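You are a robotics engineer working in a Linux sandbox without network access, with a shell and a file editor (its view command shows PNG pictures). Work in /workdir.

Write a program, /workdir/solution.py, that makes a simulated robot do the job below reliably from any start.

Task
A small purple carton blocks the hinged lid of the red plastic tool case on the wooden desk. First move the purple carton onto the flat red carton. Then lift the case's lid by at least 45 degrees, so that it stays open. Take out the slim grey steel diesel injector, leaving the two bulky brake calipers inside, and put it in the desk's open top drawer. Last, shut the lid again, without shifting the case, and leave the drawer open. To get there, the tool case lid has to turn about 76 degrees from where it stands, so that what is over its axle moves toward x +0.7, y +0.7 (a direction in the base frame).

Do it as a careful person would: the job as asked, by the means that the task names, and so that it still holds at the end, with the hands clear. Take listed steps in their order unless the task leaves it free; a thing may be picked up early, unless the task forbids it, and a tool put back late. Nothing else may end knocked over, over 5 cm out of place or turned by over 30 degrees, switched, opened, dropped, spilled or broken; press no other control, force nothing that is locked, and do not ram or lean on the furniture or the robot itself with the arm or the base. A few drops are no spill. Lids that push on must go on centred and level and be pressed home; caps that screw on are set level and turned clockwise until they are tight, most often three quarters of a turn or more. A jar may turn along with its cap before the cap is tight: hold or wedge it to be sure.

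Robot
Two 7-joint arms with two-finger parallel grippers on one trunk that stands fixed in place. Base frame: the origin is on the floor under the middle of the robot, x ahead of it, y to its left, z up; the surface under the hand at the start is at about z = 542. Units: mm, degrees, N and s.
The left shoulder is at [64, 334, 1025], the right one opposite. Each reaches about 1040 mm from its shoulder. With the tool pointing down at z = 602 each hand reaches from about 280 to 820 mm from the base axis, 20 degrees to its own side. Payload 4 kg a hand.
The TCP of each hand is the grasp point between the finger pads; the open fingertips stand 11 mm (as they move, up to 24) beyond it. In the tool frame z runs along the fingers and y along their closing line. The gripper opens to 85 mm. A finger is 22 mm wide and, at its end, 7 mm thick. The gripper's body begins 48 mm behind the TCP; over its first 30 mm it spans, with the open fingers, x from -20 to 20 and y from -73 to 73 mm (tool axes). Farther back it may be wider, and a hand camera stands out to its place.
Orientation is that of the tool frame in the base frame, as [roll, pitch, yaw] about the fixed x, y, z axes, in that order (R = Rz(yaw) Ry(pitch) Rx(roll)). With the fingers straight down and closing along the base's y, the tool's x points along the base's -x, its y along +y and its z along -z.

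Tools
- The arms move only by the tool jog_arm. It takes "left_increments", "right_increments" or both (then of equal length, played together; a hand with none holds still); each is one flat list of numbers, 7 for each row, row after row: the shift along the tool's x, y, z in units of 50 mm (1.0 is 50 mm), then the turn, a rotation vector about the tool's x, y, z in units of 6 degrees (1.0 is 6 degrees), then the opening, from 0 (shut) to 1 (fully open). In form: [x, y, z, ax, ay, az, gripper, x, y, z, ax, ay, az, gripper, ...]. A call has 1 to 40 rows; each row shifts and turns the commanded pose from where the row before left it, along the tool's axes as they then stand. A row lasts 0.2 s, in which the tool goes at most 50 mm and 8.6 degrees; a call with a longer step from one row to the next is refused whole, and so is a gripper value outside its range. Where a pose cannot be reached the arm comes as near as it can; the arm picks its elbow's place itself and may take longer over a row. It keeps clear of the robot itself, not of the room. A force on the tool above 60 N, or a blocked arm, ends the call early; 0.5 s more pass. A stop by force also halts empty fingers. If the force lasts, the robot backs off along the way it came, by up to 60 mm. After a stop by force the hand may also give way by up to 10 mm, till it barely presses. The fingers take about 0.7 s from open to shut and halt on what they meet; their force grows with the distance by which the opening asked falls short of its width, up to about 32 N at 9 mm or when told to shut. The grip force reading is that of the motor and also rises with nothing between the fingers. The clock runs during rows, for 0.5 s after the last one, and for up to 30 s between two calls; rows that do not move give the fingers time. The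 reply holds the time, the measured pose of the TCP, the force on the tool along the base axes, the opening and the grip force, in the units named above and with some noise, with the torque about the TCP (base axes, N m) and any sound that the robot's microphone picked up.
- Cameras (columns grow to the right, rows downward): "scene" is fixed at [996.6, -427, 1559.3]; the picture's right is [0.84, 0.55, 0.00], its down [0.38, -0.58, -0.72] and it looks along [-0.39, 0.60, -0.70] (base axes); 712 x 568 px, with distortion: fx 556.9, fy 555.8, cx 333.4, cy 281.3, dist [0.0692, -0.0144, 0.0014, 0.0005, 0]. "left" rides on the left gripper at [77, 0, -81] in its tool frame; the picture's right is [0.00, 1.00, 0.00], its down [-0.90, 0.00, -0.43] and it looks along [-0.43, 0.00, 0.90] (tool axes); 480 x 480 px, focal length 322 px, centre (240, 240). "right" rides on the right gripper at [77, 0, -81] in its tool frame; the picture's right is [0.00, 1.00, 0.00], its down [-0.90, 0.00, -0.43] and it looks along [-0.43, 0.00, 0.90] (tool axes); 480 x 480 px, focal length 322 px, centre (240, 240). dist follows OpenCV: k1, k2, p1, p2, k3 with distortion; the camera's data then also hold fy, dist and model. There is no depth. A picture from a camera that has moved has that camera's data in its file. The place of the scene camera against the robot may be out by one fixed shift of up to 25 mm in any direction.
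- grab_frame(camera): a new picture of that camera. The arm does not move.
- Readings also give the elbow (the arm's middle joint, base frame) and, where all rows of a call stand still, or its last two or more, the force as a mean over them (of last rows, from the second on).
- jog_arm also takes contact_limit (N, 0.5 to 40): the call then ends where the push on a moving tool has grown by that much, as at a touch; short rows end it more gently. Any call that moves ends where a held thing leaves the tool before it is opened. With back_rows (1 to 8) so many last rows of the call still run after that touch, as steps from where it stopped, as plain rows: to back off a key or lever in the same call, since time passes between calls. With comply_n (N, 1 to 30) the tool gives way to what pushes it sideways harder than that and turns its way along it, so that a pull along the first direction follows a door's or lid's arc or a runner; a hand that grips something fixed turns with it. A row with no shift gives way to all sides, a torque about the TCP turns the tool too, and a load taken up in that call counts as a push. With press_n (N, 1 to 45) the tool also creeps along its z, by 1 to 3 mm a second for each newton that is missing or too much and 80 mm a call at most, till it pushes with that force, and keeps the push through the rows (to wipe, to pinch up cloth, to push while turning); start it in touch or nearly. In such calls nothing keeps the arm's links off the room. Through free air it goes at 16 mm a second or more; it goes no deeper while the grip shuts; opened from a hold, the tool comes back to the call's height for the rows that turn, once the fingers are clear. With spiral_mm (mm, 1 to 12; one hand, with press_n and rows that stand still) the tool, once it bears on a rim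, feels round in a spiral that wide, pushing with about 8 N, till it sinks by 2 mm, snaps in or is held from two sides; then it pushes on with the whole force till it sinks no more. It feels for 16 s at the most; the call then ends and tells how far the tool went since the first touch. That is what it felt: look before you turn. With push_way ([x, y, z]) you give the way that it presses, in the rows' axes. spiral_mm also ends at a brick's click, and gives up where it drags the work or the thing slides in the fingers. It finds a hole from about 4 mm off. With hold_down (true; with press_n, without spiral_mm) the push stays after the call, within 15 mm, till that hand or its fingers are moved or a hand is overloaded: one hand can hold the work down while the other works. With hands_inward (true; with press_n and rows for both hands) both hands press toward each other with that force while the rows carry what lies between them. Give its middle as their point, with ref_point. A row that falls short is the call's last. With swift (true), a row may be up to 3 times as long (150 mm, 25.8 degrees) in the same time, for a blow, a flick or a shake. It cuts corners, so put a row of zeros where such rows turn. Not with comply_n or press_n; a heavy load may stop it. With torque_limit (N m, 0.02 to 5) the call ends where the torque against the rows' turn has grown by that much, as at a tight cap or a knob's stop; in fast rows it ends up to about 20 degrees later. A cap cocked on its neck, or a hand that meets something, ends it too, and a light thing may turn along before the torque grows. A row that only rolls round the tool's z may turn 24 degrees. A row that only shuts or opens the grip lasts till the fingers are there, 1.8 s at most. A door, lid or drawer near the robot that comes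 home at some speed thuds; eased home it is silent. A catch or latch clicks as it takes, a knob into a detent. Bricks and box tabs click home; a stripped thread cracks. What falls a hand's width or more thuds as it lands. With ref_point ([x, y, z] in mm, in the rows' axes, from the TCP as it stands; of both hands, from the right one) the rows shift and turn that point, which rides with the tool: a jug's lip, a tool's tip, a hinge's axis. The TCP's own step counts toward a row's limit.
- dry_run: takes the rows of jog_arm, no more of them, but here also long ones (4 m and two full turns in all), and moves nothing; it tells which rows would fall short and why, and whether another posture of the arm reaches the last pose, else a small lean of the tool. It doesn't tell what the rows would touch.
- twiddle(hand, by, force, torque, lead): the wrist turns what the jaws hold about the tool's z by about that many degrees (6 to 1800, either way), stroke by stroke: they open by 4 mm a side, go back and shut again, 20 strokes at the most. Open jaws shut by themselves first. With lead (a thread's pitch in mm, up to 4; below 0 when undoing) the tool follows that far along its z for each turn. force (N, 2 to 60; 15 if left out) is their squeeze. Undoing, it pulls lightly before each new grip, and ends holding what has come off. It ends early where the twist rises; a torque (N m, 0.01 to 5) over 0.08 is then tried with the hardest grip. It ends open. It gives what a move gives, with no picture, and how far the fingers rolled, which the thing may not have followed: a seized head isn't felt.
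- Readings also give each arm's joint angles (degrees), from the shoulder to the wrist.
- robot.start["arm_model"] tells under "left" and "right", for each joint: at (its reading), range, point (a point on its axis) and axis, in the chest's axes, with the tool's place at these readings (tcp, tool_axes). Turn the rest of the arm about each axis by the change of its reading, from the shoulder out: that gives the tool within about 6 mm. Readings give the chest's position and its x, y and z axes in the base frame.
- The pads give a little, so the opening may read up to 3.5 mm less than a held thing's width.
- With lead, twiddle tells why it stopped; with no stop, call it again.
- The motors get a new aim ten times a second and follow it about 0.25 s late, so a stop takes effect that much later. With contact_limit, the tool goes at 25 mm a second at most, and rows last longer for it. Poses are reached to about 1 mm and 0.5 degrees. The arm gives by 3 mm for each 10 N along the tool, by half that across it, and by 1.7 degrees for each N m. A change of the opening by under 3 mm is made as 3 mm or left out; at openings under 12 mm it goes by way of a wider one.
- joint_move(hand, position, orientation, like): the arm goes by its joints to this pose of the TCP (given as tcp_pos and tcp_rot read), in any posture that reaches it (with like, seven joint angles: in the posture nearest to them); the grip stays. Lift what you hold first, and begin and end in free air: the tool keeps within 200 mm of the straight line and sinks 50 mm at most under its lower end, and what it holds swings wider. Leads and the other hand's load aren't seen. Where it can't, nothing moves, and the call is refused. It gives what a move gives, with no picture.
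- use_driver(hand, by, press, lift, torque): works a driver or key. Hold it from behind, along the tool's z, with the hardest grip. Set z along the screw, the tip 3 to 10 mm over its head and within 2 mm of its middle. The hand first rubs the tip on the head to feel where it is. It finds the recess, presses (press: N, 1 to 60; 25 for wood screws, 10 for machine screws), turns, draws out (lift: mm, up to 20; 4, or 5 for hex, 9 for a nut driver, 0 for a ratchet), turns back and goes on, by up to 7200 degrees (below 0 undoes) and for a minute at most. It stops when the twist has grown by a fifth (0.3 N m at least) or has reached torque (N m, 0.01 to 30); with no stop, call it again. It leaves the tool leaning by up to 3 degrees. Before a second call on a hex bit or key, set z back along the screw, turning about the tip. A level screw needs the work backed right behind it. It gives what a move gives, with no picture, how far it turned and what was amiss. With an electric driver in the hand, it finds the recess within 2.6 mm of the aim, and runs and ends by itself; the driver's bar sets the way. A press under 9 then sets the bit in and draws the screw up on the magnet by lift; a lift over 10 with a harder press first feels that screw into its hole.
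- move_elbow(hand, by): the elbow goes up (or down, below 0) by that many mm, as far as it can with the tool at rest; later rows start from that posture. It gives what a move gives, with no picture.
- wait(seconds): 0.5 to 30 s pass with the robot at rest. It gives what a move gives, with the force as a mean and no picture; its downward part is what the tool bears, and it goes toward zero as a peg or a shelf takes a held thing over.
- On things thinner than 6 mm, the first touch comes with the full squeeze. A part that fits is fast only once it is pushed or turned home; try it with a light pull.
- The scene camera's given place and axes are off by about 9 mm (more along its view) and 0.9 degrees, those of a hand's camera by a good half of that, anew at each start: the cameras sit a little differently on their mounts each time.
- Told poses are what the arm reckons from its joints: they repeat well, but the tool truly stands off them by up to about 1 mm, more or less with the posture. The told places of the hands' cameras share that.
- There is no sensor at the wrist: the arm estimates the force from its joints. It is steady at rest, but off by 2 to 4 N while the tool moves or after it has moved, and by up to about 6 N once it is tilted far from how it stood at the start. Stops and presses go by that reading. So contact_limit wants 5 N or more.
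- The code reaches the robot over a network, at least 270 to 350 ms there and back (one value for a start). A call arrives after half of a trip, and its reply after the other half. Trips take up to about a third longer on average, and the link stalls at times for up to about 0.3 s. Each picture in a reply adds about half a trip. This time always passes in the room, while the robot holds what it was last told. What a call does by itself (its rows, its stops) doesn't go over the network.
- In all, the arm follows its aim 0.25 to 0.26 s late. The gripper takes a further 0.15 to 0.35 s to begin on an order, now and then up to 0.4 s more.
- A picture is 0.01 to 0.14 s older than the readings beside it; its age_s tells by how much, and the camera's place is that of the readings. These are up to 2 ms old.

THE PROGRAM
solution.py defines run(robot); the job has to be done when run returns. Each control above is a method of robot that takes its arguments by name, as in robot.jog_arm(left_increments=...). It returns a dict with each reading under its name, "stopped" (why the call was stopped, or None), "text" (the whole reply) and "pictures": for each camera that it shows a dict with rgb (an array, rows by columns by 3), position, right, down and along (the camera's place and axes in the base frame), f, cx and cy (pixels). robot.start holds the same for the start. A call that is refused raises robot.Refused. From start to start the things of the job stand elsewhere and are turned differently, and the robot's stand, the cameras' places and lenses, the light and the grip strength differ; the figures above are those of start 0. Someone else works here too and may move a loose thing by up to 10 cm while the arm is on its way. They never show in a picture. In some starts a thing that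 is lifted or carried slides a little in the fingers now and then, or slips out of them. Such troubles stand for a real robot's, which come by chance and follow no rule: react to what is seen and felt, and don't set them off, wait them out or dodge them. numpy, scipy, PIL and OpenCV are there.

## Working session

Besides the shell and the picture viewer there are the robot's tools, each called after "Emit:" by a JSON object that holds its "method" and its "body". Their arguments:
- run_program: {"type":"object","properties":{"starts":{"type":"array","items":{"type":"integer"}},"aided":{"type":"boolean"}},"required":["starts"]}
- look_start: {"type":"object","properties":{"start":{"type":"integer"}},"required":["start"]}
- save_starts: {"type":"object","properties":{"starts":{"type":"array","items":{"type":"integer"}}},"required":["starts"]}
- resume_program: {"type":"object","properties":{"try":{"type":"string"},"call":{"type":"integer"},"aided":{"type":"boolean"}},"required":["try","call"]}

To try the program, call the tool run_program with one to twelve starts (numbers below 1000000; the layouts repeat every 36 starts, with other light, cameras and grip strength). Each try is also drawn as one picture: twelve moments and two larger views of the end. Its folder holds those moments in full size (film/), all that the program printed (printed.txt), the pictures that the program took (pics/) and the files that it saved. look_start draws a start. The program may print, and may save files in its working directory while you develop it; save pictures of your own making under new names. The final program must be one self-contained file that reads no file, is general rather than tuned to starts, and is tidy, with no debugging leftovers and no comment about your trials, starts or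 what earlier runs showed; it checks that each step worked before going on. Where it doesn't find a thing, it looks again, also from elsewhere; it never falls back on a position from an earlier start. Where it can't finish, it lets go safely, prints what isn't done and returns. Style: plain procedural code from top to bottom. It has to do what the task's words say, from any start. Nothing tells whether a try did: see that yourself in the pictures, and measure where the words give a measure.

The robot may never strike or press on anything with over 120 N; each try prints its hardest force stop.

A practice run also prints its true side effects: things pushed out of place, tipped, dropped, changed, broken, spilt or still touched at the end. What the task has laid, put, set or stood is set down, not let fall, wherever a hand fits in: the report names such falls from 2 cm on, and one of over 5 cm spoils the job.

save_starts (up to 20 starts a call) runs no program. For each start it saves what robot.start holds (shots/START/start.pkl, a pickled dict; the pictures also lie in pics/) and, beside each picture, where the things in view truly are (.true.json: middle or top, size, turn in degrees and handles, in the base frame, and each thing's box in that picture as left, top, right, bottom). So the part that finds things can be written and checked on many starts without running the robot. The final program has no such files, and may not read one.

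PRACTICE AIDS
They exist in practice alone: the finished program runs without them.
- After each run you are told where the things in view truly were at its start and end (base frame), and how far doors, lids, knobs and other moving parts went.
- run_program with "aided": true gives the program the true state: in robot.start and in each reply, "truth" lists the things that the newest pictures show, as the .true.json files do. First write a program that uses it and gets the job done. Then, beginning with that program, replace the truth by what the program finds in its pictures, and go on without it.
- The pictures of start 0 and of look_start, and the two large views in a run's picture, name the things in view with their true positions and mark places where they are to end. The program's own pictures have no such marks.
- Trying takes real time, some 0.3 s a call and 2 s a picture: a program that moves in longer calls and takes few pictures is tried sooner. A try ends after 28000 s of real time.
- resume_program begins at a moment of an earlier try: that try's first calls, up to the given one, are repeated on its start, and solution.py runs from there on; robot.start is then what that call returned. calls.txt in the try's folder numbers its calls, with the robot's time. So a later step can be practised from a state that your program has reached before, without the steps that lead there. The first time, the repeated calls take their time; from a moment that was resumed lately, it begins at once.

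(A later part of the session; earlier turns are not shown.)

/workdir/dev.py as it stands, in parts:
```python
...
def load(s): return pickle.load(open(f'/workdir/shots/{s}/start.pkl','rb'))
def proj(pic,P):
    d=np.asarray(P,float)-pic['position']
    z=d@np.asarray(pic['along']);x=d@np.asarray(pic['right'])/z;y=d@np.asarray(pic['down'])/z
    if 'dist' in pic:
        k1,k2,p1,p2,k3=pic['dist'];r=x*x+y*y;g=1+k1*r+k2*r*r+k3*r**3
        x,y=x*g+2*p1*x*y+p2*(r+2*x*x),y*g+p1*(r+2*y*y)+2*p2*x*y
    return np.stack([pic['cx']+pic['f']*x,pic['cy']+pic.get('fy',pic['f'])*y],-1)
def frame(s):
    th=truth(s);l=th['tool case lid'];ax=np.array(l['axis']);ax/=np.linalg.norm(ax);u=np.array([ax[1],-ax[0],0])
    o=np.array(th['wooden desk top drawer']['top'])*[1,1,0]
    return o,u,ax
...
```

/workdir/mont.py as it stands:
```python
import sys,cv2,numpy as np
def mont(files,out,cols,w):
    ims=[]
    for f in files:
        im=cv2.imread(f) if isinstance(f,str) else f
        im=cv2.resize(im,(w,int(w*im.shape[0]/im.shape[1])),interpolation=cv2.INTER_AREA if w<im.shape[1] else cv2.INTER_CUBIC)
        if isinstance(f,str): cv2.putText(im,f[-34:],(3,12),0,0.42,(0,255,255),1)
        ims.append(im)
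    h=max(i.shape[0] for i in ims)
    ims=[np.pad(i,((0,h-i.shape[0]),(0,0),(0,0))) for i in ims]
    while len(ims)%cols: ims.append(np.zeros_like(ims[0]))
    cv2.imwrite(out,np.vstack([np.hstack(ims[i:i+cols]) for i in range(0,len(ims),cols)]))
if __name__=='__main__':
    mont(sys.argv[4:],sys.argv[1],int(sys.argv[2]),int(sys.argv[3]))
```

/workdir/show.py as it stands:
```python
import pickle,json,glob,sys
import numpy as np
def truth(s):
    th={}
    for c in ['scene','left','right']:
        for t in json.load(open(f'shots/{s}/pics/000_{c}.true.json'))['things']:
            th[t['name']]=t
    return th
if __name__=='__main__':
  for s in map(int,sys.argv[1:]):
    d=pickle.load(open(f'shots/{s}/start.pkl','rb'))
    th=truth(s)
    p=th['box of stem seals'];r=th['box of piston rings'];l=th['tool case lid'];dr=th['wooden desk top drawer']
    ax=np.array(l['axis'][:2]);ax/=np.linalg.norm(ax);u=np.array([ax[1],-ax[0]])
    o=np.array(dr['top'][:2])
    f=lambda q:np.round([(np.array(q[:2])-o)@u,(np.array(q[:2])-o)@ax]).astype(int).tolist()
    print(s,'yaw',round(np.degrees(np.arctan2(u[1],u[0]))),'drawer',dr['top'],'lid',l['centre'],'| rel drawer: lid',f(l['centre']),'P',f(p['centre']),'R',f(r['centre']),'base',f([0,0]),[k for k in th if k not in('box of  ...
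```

```bash
cd /workdir; cut -c1-700 runs/008_start2/printed.txt | sed 's/ right t [^F]*F/ F/; s/ op .* q \[[^]]*\]//;  s/\[886.0, -550.0, 799.0\]//; s/(right hand.*tool got//' | cut -c1-150| awk '/^   lid/{printf "%s",$0;next}{printf "\n%s",$0}' | grep -v "^near\|^top"; python3 - <<'E'
import cv2,glob
from mont import mont
f=sorted(glob.glob('runs/008_start2/pics/*right.png'))
mont([f[7],f[11],f[14]],'/tmp/m1.png',3,480)
E
```

```text
[[ 3.01985862e-01  4.69471563e-01  8.29699338e-01]
 [ 9.39692621e-01  1.38777878e-16 -3.42020143e-01]
 [-1.60568731e-01  8.82947593e-01 -4.41158963e-01]]
over err [-1.3 -2.5  0.7] 0.10 F [2.1, 2.0, 0.5] []   lid 80.4 
probe err [-0.9  1.   1.7] 0.28 F [1.9, 2.4, 2.7] []   lid 81.0 
gap 45 -1.6689215729493299
probe err [-0.2  0.5  2.3] 0.36 F [1.9, 1.9, 4.0] []   lid 81.8 
gap 55 -1.1148283057213249
probe err [-0.8 -0.4  2.2] 0.32 F [2.8, 3.3, 4.8] []   lid 82.7 
gap 70 -0.9179631287272834
probe err [-0.5 -0.   5. ] 0.36 F [3.4, 2.9, 6.6] []   lid 83.1 
gap 80 1.187995685198615
probe err [-0.3 -0.1  1.9] 0.29 F [1.0, 2.6, 4.3] []   lid 83.8 
gap 62 -1.5511470361239397
arc 70 err [-0.2 -0.3 -0.1] 0.14 F [2.5, 1.8, 2.7] []   lid 71.3 
arc 60 err [-0.7 -0.2 -1. ] 0.40 F [2.0, 2.4, 3.1] []   lid 61.3 
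arc 50 err [ 1.4  0.8 -1. ] 0.13 F [2.3, 1.9, 0.8] []   lid 49.8 
arc 35 err [0.3 0.3 0.3] 0.22 F [3.4, 3.0, -1.6] []   lid 34.9 
arc 20 err [-0.6  0.2 -0.9] 0.30 F [2.1, 1.5, 1.3] []   lid 19.8 
arc 10 err [0.1 0.2 0. ] 0.32 F [0.7, 1.2, 0.5] []   lid 10.4 
arc 3 err [-0.1 -0.6 -0.7] 0.35 F [0.9, 3.6, -0.6] []   lid 3.4 
arc -1 err [ 0.3 -0.2  0.9] 0.26 F [2.0, 2.3, 2.4] []   lid 2.2 
out err [-0.4  0.4  1.1] 0.00 F [2.6, 1.8, 0.4] []   lid 2.2 
press err [-0.6  0.  10.6] 0.10 F [1.1, 0.6, 0.9] ['heard: click', "stopped in row 15 "]   lid -0.0 
[ 655.4 -550.   859.6]
press err [ 0.3 -0.8 10.6] 0.25 F [1.4, 0.9, 0.7] ["stopped in row 6 "]   lid -0.0 
[ 656.3 -550.8  859.6]
press err [ 0.5 -0.4 10.4] 0.55 F [-1.8, 1.3, 16.9] []   lid -0.0 
[ 656.5 -550.4  859.4]
out err [ 1.2 -0.2 -0.1] 0.26 F [1.3, 0.7, 1.0] []
in err [-0.7  0.3 -0.1] 0.35 F [2.0, 2.4, 1.6] []   lid -0.0 
arc 0.5 err [-0.8 -0.5 -3. ] 0.27 F [-0.4, 2.9, -5.2] []   lid 0.6 
arc 1.0 err [ 0.4 -0.   3. ] 0.39 F [3.7, 1.8, 1.4] []   lid 2.3 
arc 1.5 err [ 0.1  0.4 -0. ] 0.45 F [3.6, 1.8, 2.6] []   lid 2.2 
arc 2.0 err [-0.4  0.1 -0.1] 0.34 F [1.3, 2.5, 0.4] []   lid 2.6 
arc 3.0 err [ 0.7 -0.3  0.4] 0.25 F [1.7, 0.9, 0.2] []   lid 3.7 
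arc 5.0 err [ 0.   0.1 -0.6] 0.29 F [2.6, 3.4, 0.1] []   lid 5.4 
                                                                                                                                                      
```

View /tmp/m1.png

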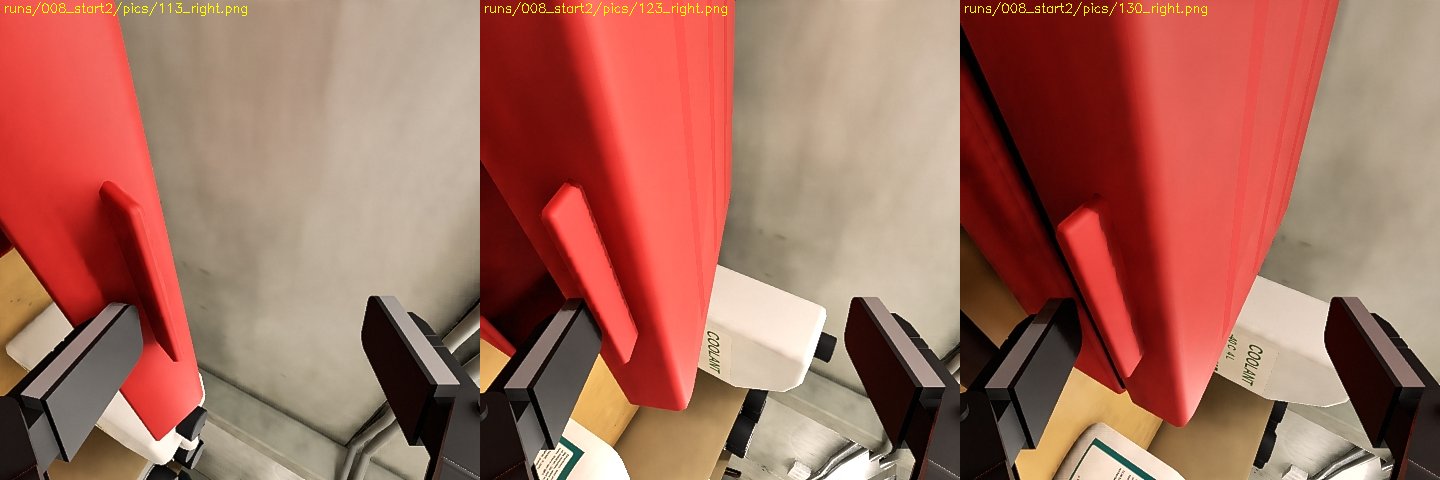

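```bash
cd /workdir; python3 mont.py /tmp/m1.png 4 320 runs/003_start2/pics/0{06,09,11,19}_right.png; sed -n 4,16p runs/003_start2/calls.txt | tr '\n' ';'
```

```text
4 8.5 s jog_arm;5 8.8 s grab_frame;6 12.6 s jog_arm;7 13.0 s grab_frame;8 15.7 s jog_arm;9 16.0 s grab_frame;10 17.9 s jog_arm;11 19.4 s jog_arm;12 21.1 s jog_arm;13 22.5 s jog_arm;14 23.8 s jog_arm;15 24.2 s grab_frame;16 27.8 s jog_arm;
```

View /tmp/m1.png

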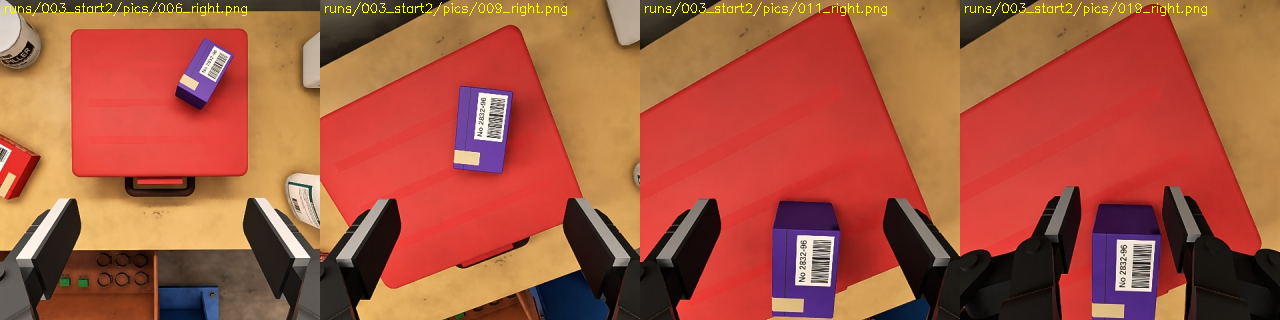

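```bash
cd /workdir; cat >> dev.py <<'E'
import itertools
def drawbox(im,pic,o,A,lo,hi,col=(0,255,0),sc=1):
    C=np.array(list(itertools.product(*zip(lo,hi))),float)
    for i in range(8):
        for j in range(i):
            if bin(i^j).count('1')==1:
                P=o+np.linspace(C[i],C[j],40)@A.T
                d=P-pic['position'];ok=d@pic['along']>0.55*np.linalg.norm(d,axis=1)
                if ok.sum()>1: cv2.polylines(im,[np.round(((proj(pic,P[ok]))*sc-.5)*16).astype(np.int32)],False,col,1,cv2.LINE_AA,4)
E
cat > /tmp/z.py <<'E'
import sys;sys.path.insert(0,'/workdir')
from dev import *
ims=[]
for s,c in [(2,'left'),(4,'left'),(5,'right'),(4,'right'),(5,'scene'),(10,'scene')]:
    pic=load(s)['pictures'][c];im=pic['rgb'][...,::-1].copy();o,u,v=frame(s);A=np.array([u,v,[0,0,1]]).T
    drawbox(im,pic,o,A,(15,-1000,710),(535,237,740))
    drawbox(im,pic,o,A,(-202,-188,542),(15,188,695),(255,255,0))
    drawbox(im,pic,o,A,(85,300,0),(535,1300,2000),(0,255,255))
    drawbox(im,pic,o,A,(45,-1000,740),(535,-460,1020),(255,0,255))
    ims.append(im)
mont(ims,'/tmp/m1.png',3,600)
E
python3 /tmp/z.py
```

```text
(no output)
```

View /tmp/m1.png

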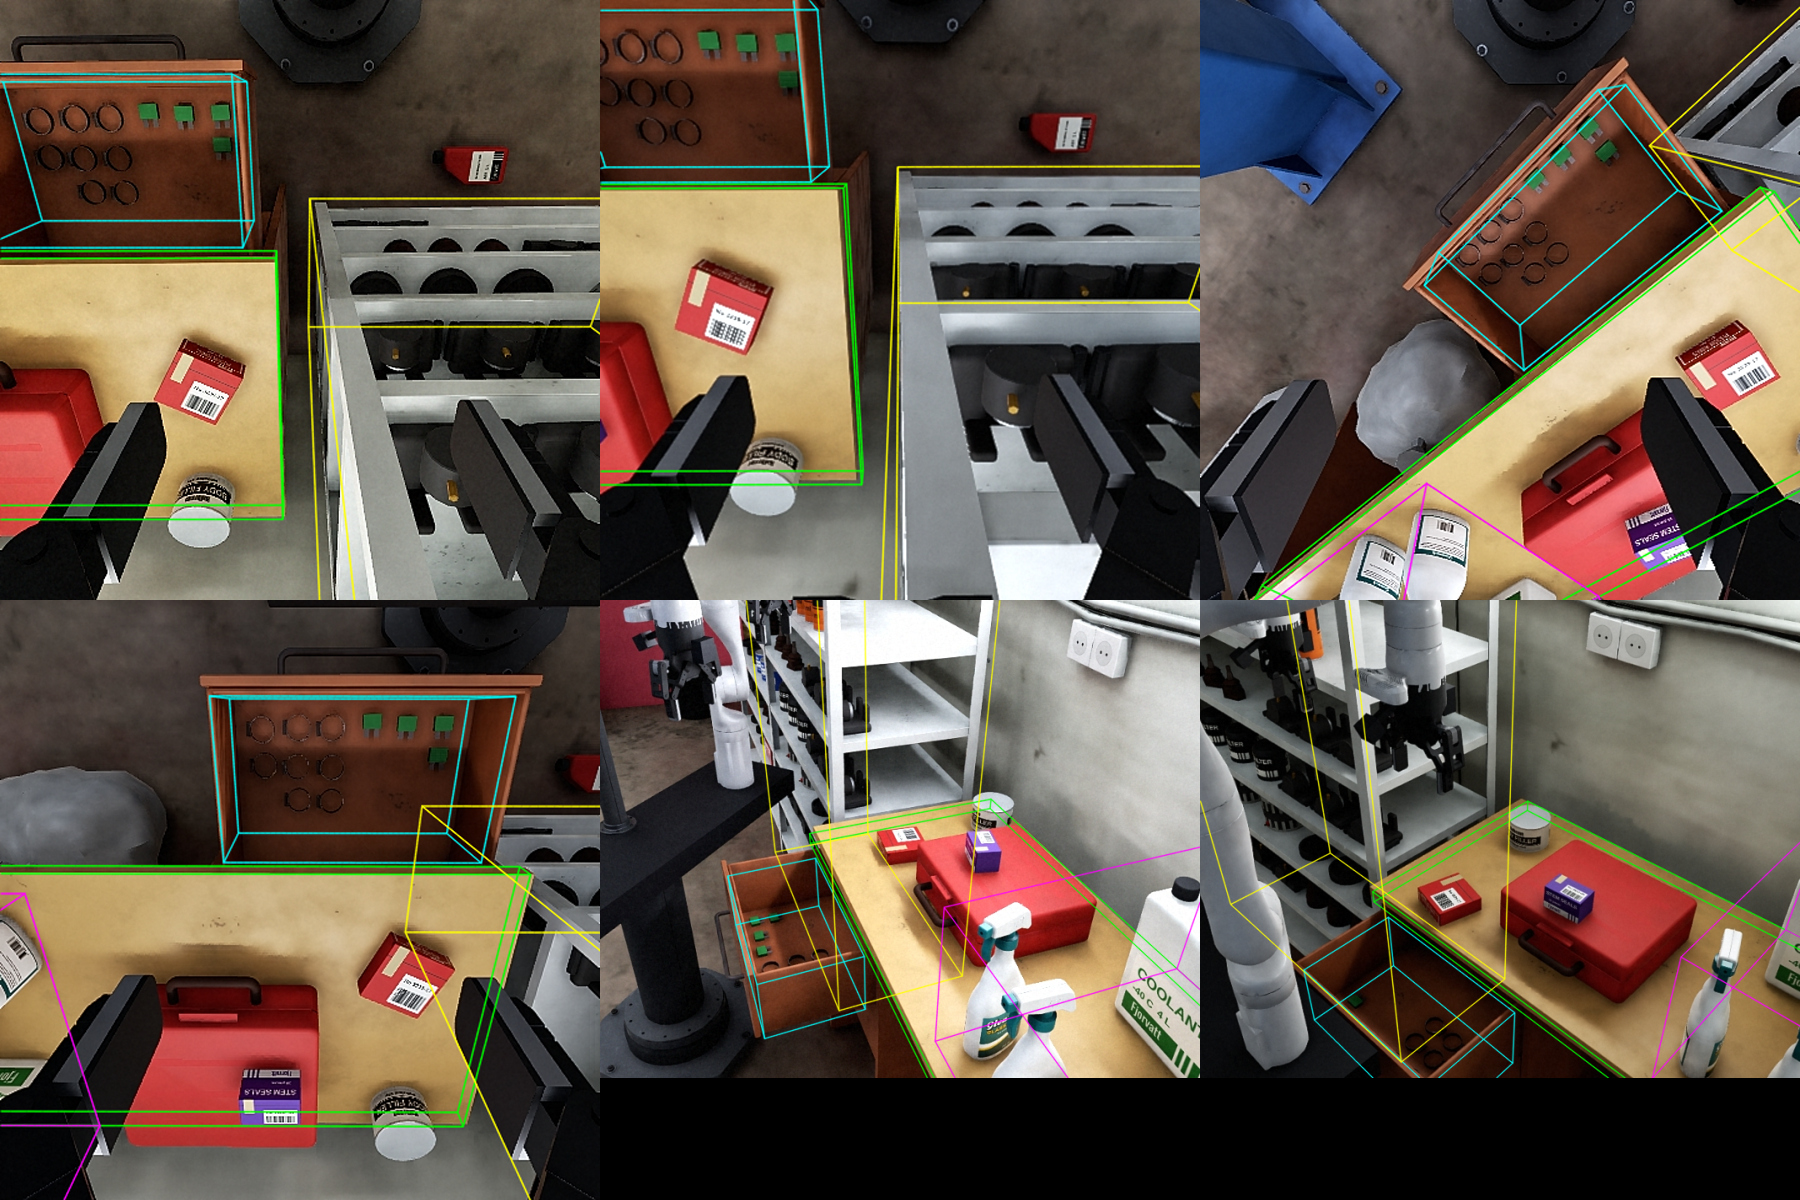

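```bash
cd /workdir; mkdir -p src; cat > src/p0_head.py <<'E'
"""Clear the tool case's lid, open it, put the injector in the drawer and shut the lid again.

Lengths are in mm and angles in degrees. A pose is a pair (position, axes as columns) in the base
frame; a box is a triple (centre, axes, half sizes).
"""
from itertools import product
from types import SimpleNamespace

import cv2
import numpy as np
from scipy.optimize import least_squares
from scipy.spatial.transform import Rotation

HANDS = ("right", "left")
X, Y, UP = np.eye(3)

# Robot.
UPPER_ARM, FOREARM, WRIST_TO_TCP = 420.8, 314.4, 309.5
JOINT_LOW = np.array([-168, -120, -168, 14, -168, -112, -168])
JOINT_HIGH = np.array([168, 120, 168, 141, 168, 112, 168])
WIDE = 85.0

# Desk. Its frame lies under the top's front left corner, x toward the wall and y to the left.
DESK_TOP, DESK_DEPTH, DESK_WIDTH = 740.0, 515.0, 1100.0
DRAWER_FLOOR, DRAWER_RIM, DRAWER_FRONT_TOP = 542.0, 697.0, 712.0
DRAWER_LEFT, DRAWER_RIGHT = -47.0, -423.0

# Tool case. Its frame lies in the middle of the hinge, with the desk's sense of axes.
HINGE_HEIGHT, CASE_DEPTH, CASE_HALF_WIDTH, CASE_FLOOR = 799.0, 251.0, 150.0, 745.0
LID_THICKNESS, LIP_UNDERSIDE, LIP_LENGTH = 40.0, 22.0, 14.0
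LID_TOP = HINGE_HEIGHT + LID_THICKNESS
LID_OPEN = 76.0

# Loose things.
PURPLE_SIZE, RED_SIZE = np.array([80.0, 50.0, 50.0]), np.array([100.0, 100.0, 35.0])
CALIPER_SIZE = np.array([120.0, 95.0, 74.0])
INJECTOR_LENGTH, INJECTOR_RADIUS = 80.0, 12.5


class Unfinished(Exception):
    """A step of the job cannot be completed."""


E
cat > src/p1_motion.py <<'E'
# ---------------------------------------------------------------- geometry

def unit(vector):
    return vector / np.linalg.norm(vector)


def turn(axis, angle):
    return cv2.Rodrigues(axis * np.radians(angle))[0]


def turn_between(first, second):
    """The rotation vector (radians, in the first axes) that leads to the second axes."""
    return Rotation.from_matrix(first.T @ second).as_rotvec()


def bearing(vector):
    return np.degrees(np.arctan2(vector[1], vector[0]))


def wrapped(angle, period=360.0):
    return (angle + period / 2) % period - period / 2


def tool_axes(heading, tilt):
    """Fingers tilted from straight down toward the heading, with the camera on the upper side."""
    return turn(UP, heading) @ turn(Y, -tilt) @ turn(X, 180.0)


def shifted(pose, up=0.0, back=0.0):
    """A tool pose, raised and drawn back along its fingers."""
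    return pose[0] + up * UP - back * pose[1][:, 2], pose[1]


def placed(pose, points):
    return pose[0] + np.asarray(points, float) @ pose[1].T


def local(pose, points):
    return (points - pose[0]) @ pose[1]


def box_in(pose, low, high):
    low, high = np.array(low, float), np.array(high, float)
    return placed(pose, (low + high) / 2), pose[1], (high - low) / 2


def stepped(poses, step, turn_step):
    """Poses at short intervals along the straight lines through the given ones."""
    result = [poses[0]]
    for (start, axes), (end, end_axes) in zip(poses, poses[1:]):
        rotation = np.degrees(turn_between(axes, end_axes))
        count = int(np.ceil(max(np.linalg.norm(end - start) / step, np.linalg.norm(rotation) / turn_step, 1)))
        for part in np.arange(1, count + 1) / count:
            result.append((start + part * (end - start), axes @ turn(rotation, part)))
    return result


def lid_pose(case, angle):
    return case[0], case[1] @ turn(Y, angle)


# ---------------------------------------------------------------- what is in the way

def shell_boxes(pose, rim, bottom):
    """The four walls and the bottom of one half of the case."""
    low, high, side = min(rim, bottom), max(rim, bottom), CASE_HALF_WIDTH
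    plate = sorted((bottom, bottom + 5 * np.sign(rim - bottom)))
    return [box_in(pose, (-CASE_DEPTH, -side, plate[0]), (0, side, plate[1])),
            box_in(pose, (-CASE_DEPTH, -side, low), (5 - CASE_DEPTH, side, high)),
            box_in(pose, (-6, -side, low), (0, side, high)),
            box_in(pose, (-CASE_DEPTH, -side, low), (0, 5 - side, high)),
            box_in(pose, (-CASE_DEPTH, side - 5, low), (0, side, high))]


def obstacles(job, without=()):
    """Boxes to keep out of, as stacked arrays; the parts named in `without` are left out."""
    desk, front, lid = job.desk, -job.drawer_out, lid_pose(job.case, job.lid)
    parts = {
        "desk": [box_in(desk, (0, -DESK_WIDTH, DRAWER_RIM), (DESK_DEPTH, 0, DESK_TOP))],
        "wall": [box_in(desk, (DESK_DEPTH - 20, -2000, 0), (900, 2000, 2500))],
        "shelves": [box_in(desk, (55, 50, 0), (DESK_DEPTH, 1500, 2500))],
        "bottles": [box_in(desk, (20, -DESK_WIDTH, DESK_TOP), (DESK_DEPTH, -690, 1025))],
        "drawer": [box_in(desk, (front - 24, DRAWER_RIGHT - 30, 500), (front, DRAWER_LEFT + 30, DRAWER_FRONT_TOP)),
                   box_in(desk, (front, DRAWER_LEFT, 500), (200, DRAWER_LEFT + 20, DRAWER_RIM)),
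                   box_in(desk, (front, DRAWER_RIGHT - 20, 500), (200, DRAWER_RIGHT, DRAWER_RIM))],
        "case": shell_boxes(job.case, 1, DESK_TOP - HINGE_HEIGHT)
                + [box_in(job.case, (-CASE_DEPTH - 47, -68, -22), (-CASE_DEPTH, 68, -7))],
        "lid": shell_boxes(lid, 1, LID_THICKNESS)
               + [box_in(lid, (-CASE_DEPTH - LIP_LENGTH, -45, LIP_UNDERSIDE), (-CASE_DEPTH, 45, LIP_UNDERSIDE + 6))],
        "calipers": job.calipers,
        "purple": [job.purple] if job.purple else [],
        "red": [job.red] if job.red else [],
    }
    boxes = [box for name, part in parts.items() if name not in without for box in part]
    return tuple(np.array(column) for column in zip(*boxes))


def clearance(centres, radii, boxes):
    """The smallest gap between any of the balls and any of the boxes."""
    middles, axes, halves = boxes
    outside = np.abs((centres - middles[:, None]) @ axes) - halves[:, None]
    return (np.linalg.norm(np.maximum(outside, 0), axis=2) - radii).min()


def fingertip_reach(opening):
    """How far the fingertips stand beyond the TCP."""
    return 24.0 - 13.0 * (opening / WIDE) ** 2.5


def hand_balls(opening):
    """Centres (tool frame) and radii of balls that cover the gripper and its camera."""
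    tip, pad = fingertip_reach(opening), opening / 2
    balls = [(0, 0, -70, 26), (0, 0, -112, 42), (0, 0, -165, 46), (77, 0, -95, 34)]
    for side in (-1, 1):
        balls += [(7, side * (pad + 3.5), tip - 4, 4.5), (-7, side * (pad + 3.5), tip - 4, 4.5),
                  (0, side * (pad + 5), tip - 18, 11), (0, side * (pad + 9), tip - 38, 13),
                  (0, side * (pad * 0.7 + 22), -42, 19), (0, side * (pad * 0.25 + 43), -65, 21),
                  (55, side * 28, -150, 28)]
    balls = np.array(balls, float)
    return balls[:, :3], balls[:, 3]


# ---------------------------------------------------------------- arm model and planning

def arm_state(job, hand, joints):
    """The tool's pose, and the joints' points and axes, at these joint angles."""
    model = job.arms[hand]
    offset, rotation = job.chest
    points, axes = [], []
    for point, axis, angle in zip(model["point"], model["axis"], joints - model["at"]):
        points.append(offset + rotation @ point)
        axes.append(rotation @ axis)
        step = turn(axis, angle)
        offset, rotation = offset + rotation @ (point - step @ point), rotation @ step
    return (offset + rotation @ model["tcp"], rotation @ model["tool_axes"].T), np.array(points), np.array(axes)


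def shoulder(job, hand):
    return placed(job.chest, job.arms[hand]["point"][1])


def solve(job, hand, joints, pose):
    """The nearest joint angles that reach the pose, or None if they lie out of range."""
    for _ in range(12):
        (position, axes), points, joint_axes = arm_state(job, hand, joints)
        error = np.r_[pose[0] - position, 300 * axes @ turn_between(axes, pose[1])]
        if np.linalg.norm(error) < 1.0:
            return joints if np.all((JOINT_LOW < joints) & (joints < JOINT_HIGH)) else None
        jacobian = np.vstack([np.cross(joint_axes, position - points).T, 300 * joint_axes.T])
        joints = joints + np.degrees(jacobian.T @ np.linalg.solve(jacobian @ jacobian.T + 100 * np.eye(6), error))
    return None


def twist_bend_twist(rotation):
    """Both sets of angles about z, y and z again that make up a rotation."""
    first = bearing(rotation[:, 2])
    bend = np.degrees(np.arccos(np.clip(rotation[2, 2], -1, 1)))
    last = bearing((turn(Y, -bend) @ turn(UP, -first) @ rotation)[:, 0])
    return (first, bend, last), (wrapped(first + 180), -bend, wrapped(last + 180))


def mirrored(hand, angles):
    """Joint readings from angles counted about the axes of an arm that points straight up."""
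    return np.array(angles) * ([1, 1, -1, 1, -1, 1, -1] if hand == "right" else [-1, 1, 1, 1, 1, 1, 1])


def posture(job, hand, pose, swivel):
    """Joint angles for a pose, with the elbow swung this far from straight up, or None."""
    to_wrist = shifted(pose, back=WRIST_TO_TCP)[0] - shoulder(job, hand)
    span = np.linalg.norm(to_wrist)
    if not UPPER_ARM - FOREARM < span < UPPER_ARM + FOREARM:
        return None
    elbow = np.degrees(np.arccos((span ** 2 - UPPER_ARM ** 2 - FOREARM ** 2) / (2 * UPPER_ARM * FOREARM)))
    lean = np.degrees(np.arccos(to_wrist[2] / span) - np.arcsin(FOREARM * np.sin(np.radians(elbow)) / span))
    upper = turn(to_wrist / span, swivel) @ turn(UP, bearing(to_wrist)) @ turn(Y, lean)
    wrist = (upper @ turn(Y, elbow)).T @ pose[1] @ turn(UP, 180.0)
    angles = [*min(twist_bend_twist(upper), key=lambda three: abs(three[2])), elbow,
              *min(twist_bend_twist(wrist), key=lambda three: abs(three[0]) + abs(three[2]) / 2)]
    return solve(job, hand, mirrored(hand, angles), pose)


def rest_posture(job, hand):
    """Folded up high over its own shoulder, out of the other arm's way."""
    return mirrored(hand, [bearing(job.case[0] - shoulder(job, hand)), -15, 0, 70, 0, 95, 0]).astype(float)


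def arm_clearance(job, hand, joints, opening, boxes):
    pose, points, _ = arm_state(job, hand, joints)
    centres, radii = hand_balls(opening)
    links = np.vstack([np.linspace(points[a], points[b], count) for a, b, count in ((1, 3, 9), (3, 5, 7), (5, 6, 3))])
    return clearance(np.vstack([placed(pose, centres), links]), np.r_[radii, [58] * 16, [46] * 3], boxes)


def rehearse(job, hand, joints, poses, opening, boxes):
    """Follow the poses in the model. The last joint angles, or None if the arm can't or would hit."""
    for pose in stepped(poses, 30.0, 8.0):
        joints = solve(job, hand, joints, pose)
        if joints is None or arm_clearance(job, hand, joints, opening, boxes) < 1.0:
            return None
    return joints


def route_to(job, hand, goal):
    """Postures that lead through free air to the goal posture, or None."""
    boxes, start, rest = obstacles(job), joints_now(job, hand), rest_posture(job, hand)
    for stops in ([goal], [(start + goal + rest) / 3, goal], [(start + rest) / 2, (goal + rest) / 2, goal], [rest, goal]):
        way = np.vstack([np.linspace(a, b, 2 + int(np.abs(b - a).max() / 3)) for a, b in zip([start] + stops, stops)])
        gaps = [arm_clearance(job, hand, joints, job.opening[hand], boxes) for joints in way]
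        if min(gaps) >= min(30.0, gaps[0] - 2, gaps[-1] - 2):
            return stops
    return None


def option(cost, hand, poses, **details):
    return SimpleNamespace(cost=cost, hand=hand, poses=poses, **details)


def workable(job, options, opening, without=(), joints=None):
    """Yield the options that the arm can follow, the easiest and roomiest first.

    They are followed from the given joint angles, or else from a posture chosen for their first pose.
    """
    boxes, (centres, radii) = obstacles(job, without), hand_balls(opening)
    ranked = []
    for plan in options:
        wrists = np.array([shifted(pose, back=WRIST_TO_TCP)[0] for pose in plan.poses])
        span = np.linalg.norm(wrists - shoulder(job, plan.hand), axis=1).max()
        if span > UPPER_ARM + FOREARM - 4:
            continue
        balls = np.vstack([placed(pose, centres) for pose in plan.poses])
        gap = clearance(balls, np.tile(radii, len(plan.poses)), boxes)
        if gap >= 1.0:
            ranked.append((plan.cost + max(span - 690, 0) / 2 + 3 * max(12 - gap, 0), plan))
    for _, plan in sorted(ranked, key=lambda entry: entry[0])[:150]:
        for swivel in (0, 30, -30) if joints is None else (None,):
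            plan.first = joints if swivel is None else posture(job, plan.hand, plan.poses[0], swivel)
            if plan.first is None:
                continue
            plan.last = rehearse(job, plan.hand, plan.first, plan.poses, opening, boxes)
            if plan.last is not None and (swivel is None or route_to(job, plan.hand, plan.first)):
                yield plan
                break


def best(job, options, opening, without=(), joints=None):
    return next(workable(job, options, opening, without, joints), None)


# ---------------------------------------------------------------- moving

def joints_now(job, hand):
    return np.array(job.now[hand + "_joint angles"], float)


def pose_now(job, hand):
    axes = Rotation.from_euler("xyz", job.now[hand + "_tcp_rot"], degrees=True).as_matrix()
    return np.array(job.now[hand + "_tcp_pos"], float), axes


def send_rows(job, hand, rows, **limits):
    """Play rows of six numbers with the hand's present opening. True if they were cut short."""
    for first in range(0, len(rows), 40):
        flat = [float(number) for row in rows[first:first + 40] for number in (*row, job.opening[hand] / WIDE)]
        job.now = job.robot.jog_arm(**{hand + "_increments": flat}, **limits)
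        if job.now["stopped"]:
            return True
    return False


def move(job, hand, poses, step=35.0, **limits):
    """Go in straight lines through the poses, `step` mm a row. True if the move was cut short."""
    way = stepped([pose_now(job, hand)] + list(poses), step, 7.0)
    rows = [np.r_[local(a, b[0]) / 50, np.degrees(turn_between(a[1], b[1])) / 6] for a, b in zip(way, way[1:])]
    return send_rows(job, hand, rows, **limits)


def feel(job, hand, pose, force=6.0):
    """Creep toward a pose. True if something was touched on the way."""
    return move(job, hand, [pose], step=1.5, contact_limit=force)


def set_grip(job, hand, opening):
    if opening != job.opening[hand]:
        job.opening[hand] = opening
        send_rows(job, hand, np.zeros((2, 6)))


def travel(job, hand, goal):
    """Take the empty hand to a posture by its joints."""
    stops = route_to(job, hand, goal)
    if stops is None:
        raise Unfinished(f"the {hand} arm has no free way")
    for stop in stops:
        start = joints_now(job, hand)
        if np.abs(stop - start).max() < 1.0:
            continue
        for joints in np.linspace(start, stop, 2 + int(np.abs(stop - start)[:6].max() / 60))[1:]:
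            position, axes = arm_state(job, hand, joints)[0]
            job.now = job.robot.joint_move(
                hand=hand, position=position.tolist(), like=joints.tolist(),
                orientation=Rotation.from_matrix(axes).as_euler("xyz", degrees=True).tolist())
            if job.now["stopped"]:
                raise Unfinished(f"the {hand} arm was stopped on its way")


def rest(job, hand):
    if hand not in job.resting:
        travel(job, hand, rest_posture(job, hand))
        job.resting.add(hand)


def begin(job, plan, opening):
    """Put the other arm away and bring the plan's hand to its first pose."""
    for hand in HANDS:
        if hand != plan.hand:
            rest(job, hand)
    job.resting.discard(plan.hand)
    travel(job, plan.hand, plan.first)
    set_grip(job, plan.hand, opening)


def change_cost(job, hand):
    """What speaks against calling a resting arm to work."""
    return (10.0 if hand in job.resting else 0.0) + (0.0 if hand in job.mounts else 10.0)


def look_at(job, target, distance, hands=HANDS, slant=20.0, aside=0.0):
    """Take a hand picture of a point, from about this distance, slant and angle off the desk's front."""
    options = []
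    for hand, off, view, scale in product(hands, range(-80, 61, 20), range(-10, 71, 10), (1.0, 1.25, 1.5)):
        axes = tool_axes(bearing(job.desk[1][:, 0]) + off, view + 17.0)
        position = target - axes @ ([76.0, 0.0, -81.0] + scale * distance * turn(Y, -17.0)[:, 2])
        cost = change_cost(job, hand) + abs(off - aside) / 3 + abs(view - slant) + 60 * (scale - 1)
        options.append(option(cost, hand, [(position, axes), shifted((position, axes), up=-25.0, back=-10.0)]))
    plan = best(job, options, WIDE)
    if plan is None:
        raise Unfinished("no hand camera can be brought into place")
    begin(job, plan, WIDE)
    return picture(job, plan.hand)


E
cat > src/p2_stub.py <<'E'
import pickle
def picture(job, hand):
    r=job.robot.grab_frame(camera=hand);p=dict(r['pictures'][hand]);p['hand']=hand;p['truth']=r['truth'];return p
def T(p,n):
    return next((x for x in p['truth'] if x['name']==n and (n!='wooden desk top drawer' or 'top' in x)),None)
def tbox(t):
    return None if t is None else (np.array(t['centre']),turn(UP,t['yaw']),np.array(t['size'])/2)
def survey(job):
    s=job.robot.start;l=T(s,'tool case lid');A=turn(UP,bearing(l['axis'])-90)
    job.case=(np.array(l['pivot']),A);job.desk=(np.array(T(s,'wooden desk top drawer')['top'])*[1,1,0]+A@[18,235,0],A);job.drawer_out=222.
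    job.purple=tbox(T(s,'box of stem seals'));job.red=tbox(T(s,'box of piston rings'))
def fit_mount(job,hand,pics):
    job.mounts[hand]=np.zeros(6);return True
def see_purple(job,p): return tbox(T(p,'box of stem seals'))
def see_red(job,p): return tbox(T(p,'box of piston rings'))
def see_lid(job,p): return T(p,'tool case lid')['now']
def see_injector(job,pics):
    t=T(pics[-1],'diesel injector');return None if t is None else (np.array(t['centre']),UP)
def see_calipers(job,pics):
    return [tbox(t) for t in pics[-1]['truth'] if 'caliper' in t['name'] and np.linalg.norm(t['centre']-job.case[0])<290]
def see_drawer_room(job,p):
    return [(placed(job.desk,(x,y,DRAWER_FLOOR)),min(x+125,y+235,DRAWER_LEFT-y)) for x in range(-100,21,20) for y in range(-210,-70,20)]

E
cat > src/p3_task.py <<'E'
# ---------------------------------------------------------------- looking for things

def calibrate(job, hand):
    """Learn how the hand's camera sits, and the case's exact place, from three rolled views of it."""
    if hand in job.mounts:
        return
    middle = placed(job.case, (-CASE_DEPTH / 2, 0, 20 + job.lid))
    for distance in (300.0, 380.0):
        options = []
        for off, tilt, farther in product(range(-75, 31, 15), (30, 40, 50, 60), (0.0, 50.0)):
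            axes = tool_axes(bearing(job.case[1][:, 0]) + off, tilt)
            position = middle - (distance + farther + job.lid) * axes[:, 2]
            poses = [(position, axes @ turn(UP, roll)) for roll in (-80.0, 0.0, 80.0)]
            options.append(option(abs(off) / 5 + abs(tilt - 40) + farther / 3, hand, poses))
        plan = best(job, options, WIDE)
        if plan is None:
            continue
        begin(job, plan, WIDE)
        views = [picture(job, hand)]
        for pose in plan.poses[1:]:
            move(job, hand, [pose])
            views.append(picture(job, hand))
        if fit_mount(job, hand, views):
            return
    raise Unfinished("the tool case cannot be measured")


def search_points(job):
    """Points to look at that cover the desk's working area and the drawer."""
    return [placed(job.desk, (x, y, DESK_TOP)) for x, y in ((180, -150), (200, -450), (-100, -235), (380, -200))]


def locate(job, see, name, last_seen):
    """Find a carton: where it was last seen, or else anywhere on the desk."""
    targets = [(last_seen[0], 300.0)] if last_seen else []
    for target, distance in targets + [(point, 480.0) for point in search_points(job)]:
        found = see(job, look_at(job, target, distance, hands=tuple(job.mounts)))
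        if found:
            return found
    raise Unfinished(f"the {name} cannot be found")


def measure_lid(job):
    middle = placed(job.case, (-110, 0, 110))
    for aside in (-30.0, 20.0):
        angle = see_lid(job, look_at(job, middle, 480.0, hands=tuple(job.mounts), slant=50.0, aside=aside))
        if angle is not None:
            job.lid = angle
            return
    raise Unfinished("the lid cannot be made out")


# ---------------------------------------------------------------- the purple carton

def holds(job, hand, thinnest, thickest):
    """Whether the fingers squeeze something of this width."""
    width = job.now[hand + "_opening"]
    return max(thinnest, job.opening[hand] + 1.5) < width < thickest and job.now[hand + "_finger_force"] > 3.0


def set_down_pose(grasp, foot, spot, swing):
    """The tool's pose that brings a held thing's foot onto the spot, swung about the vertical."""
    return spot + turn(UP, swing) @ (grasp[0] - foot), turn(UP, swing) @ grasp[1]


def carton_grasps(job):
    centre, axes, half = job.purple
    sides = (0, 180) if half[0] > half[1] else (0, 90, 180, 270)
    options = []
    for hand, side, tilt, short in product(HANDS, sides, range(0, 71, 10), (0.0, 12.0)):
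        tool = tool_axes(bearing(axes[:, 0]) + side, tilt)
        grasp = centre + (half[2] - 17) * UP - short * turn(UP, side) @ axes[:, 0], tool
        poses = [shifted(grasp, 35, 80), shifted(grasp, 15, 40), grasp, shifted(grasp, 25, 10)]
        options.append(option(change_cost(job, hand) + abs(tilt - 25) / 2 + short, hand, poses))
    return options


def carton_deliveries(job, hand, start, grasp, foot, spots):
    """Ways from the start pose to set the carton on one of the spots, its length toward the farther arm."""
    options = []
    for spot, swing in product(spots, range(-165, 180, 15)):
        down = set_down_pose(grasp, foot, spot, swing)
        above = shifted(down, max(LID_TOP + 25 - spot[2], 25))
        ahead = unit(np.cross(UP, down[1][:, 1]))
        lookout = above[0] - (110 * ahead if spot[2] < LID_TOP else 0), above[1]
        raised = shifted(start, max(above[0][2] - start[0][2], 0))
        far = max((spot - shoulder(job, arm) for arm in HANDS), key=np.linalg.norm)
        cost = abs(swing) / 10 + (abs(wrapped(bearing(ahead) - bearing(far), 180)) if len(spots) > 1 else 0)
        poses = [start, raised, lookout, above, down, shifted(down, 45, 70)]
        options.append(option(cost + np.linalg.norm(far) / 5, hand, poses, spot=spot))
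    return options


def top_of(box):
    return box[0] + box[2][2] * UP


def foot_of(box):
    return box[0] - box[2][2] * UP


def plan_carton(job):
    """A grasp that leads onto the red carton, or else to a place on the lid that the other arm reaches."""
    handover = [placed(job.case, (x, y, LID_THICKNESS)) for x in (-195, -150) for y in (-70, 0, 80)]
    for spots in ([top_of(job.red)], handover):
        for plan in workable(job, carton_grasps(job), WIDE, ("purple",)):
            ways = carton_deliveries(job, plan.hand, plan.poses[3], plan.poses[2], foot_of(job.purple), spots)
            if best(job, ways, 70.0, ("purple",), plan.last):
                plan.spots = spots
                return plan
    raise Unfinished("the purple carton is out of reach")


def same_place(box, other, tolerance):
    period = 180.0 if box[2][0] > box[2][1] else 90.0
    return (other is not None and np.linalg.norm(box[0] - other[0]) < tolerance
            and abs(wrapped(bearing(box[1][:, 0]) - bearing(other[1][:, 0]), period)) < 10.0)


def pick_carton(job, plan):
    """Close in on the carton, checking that it stays put, and lift it. True if it is held."""
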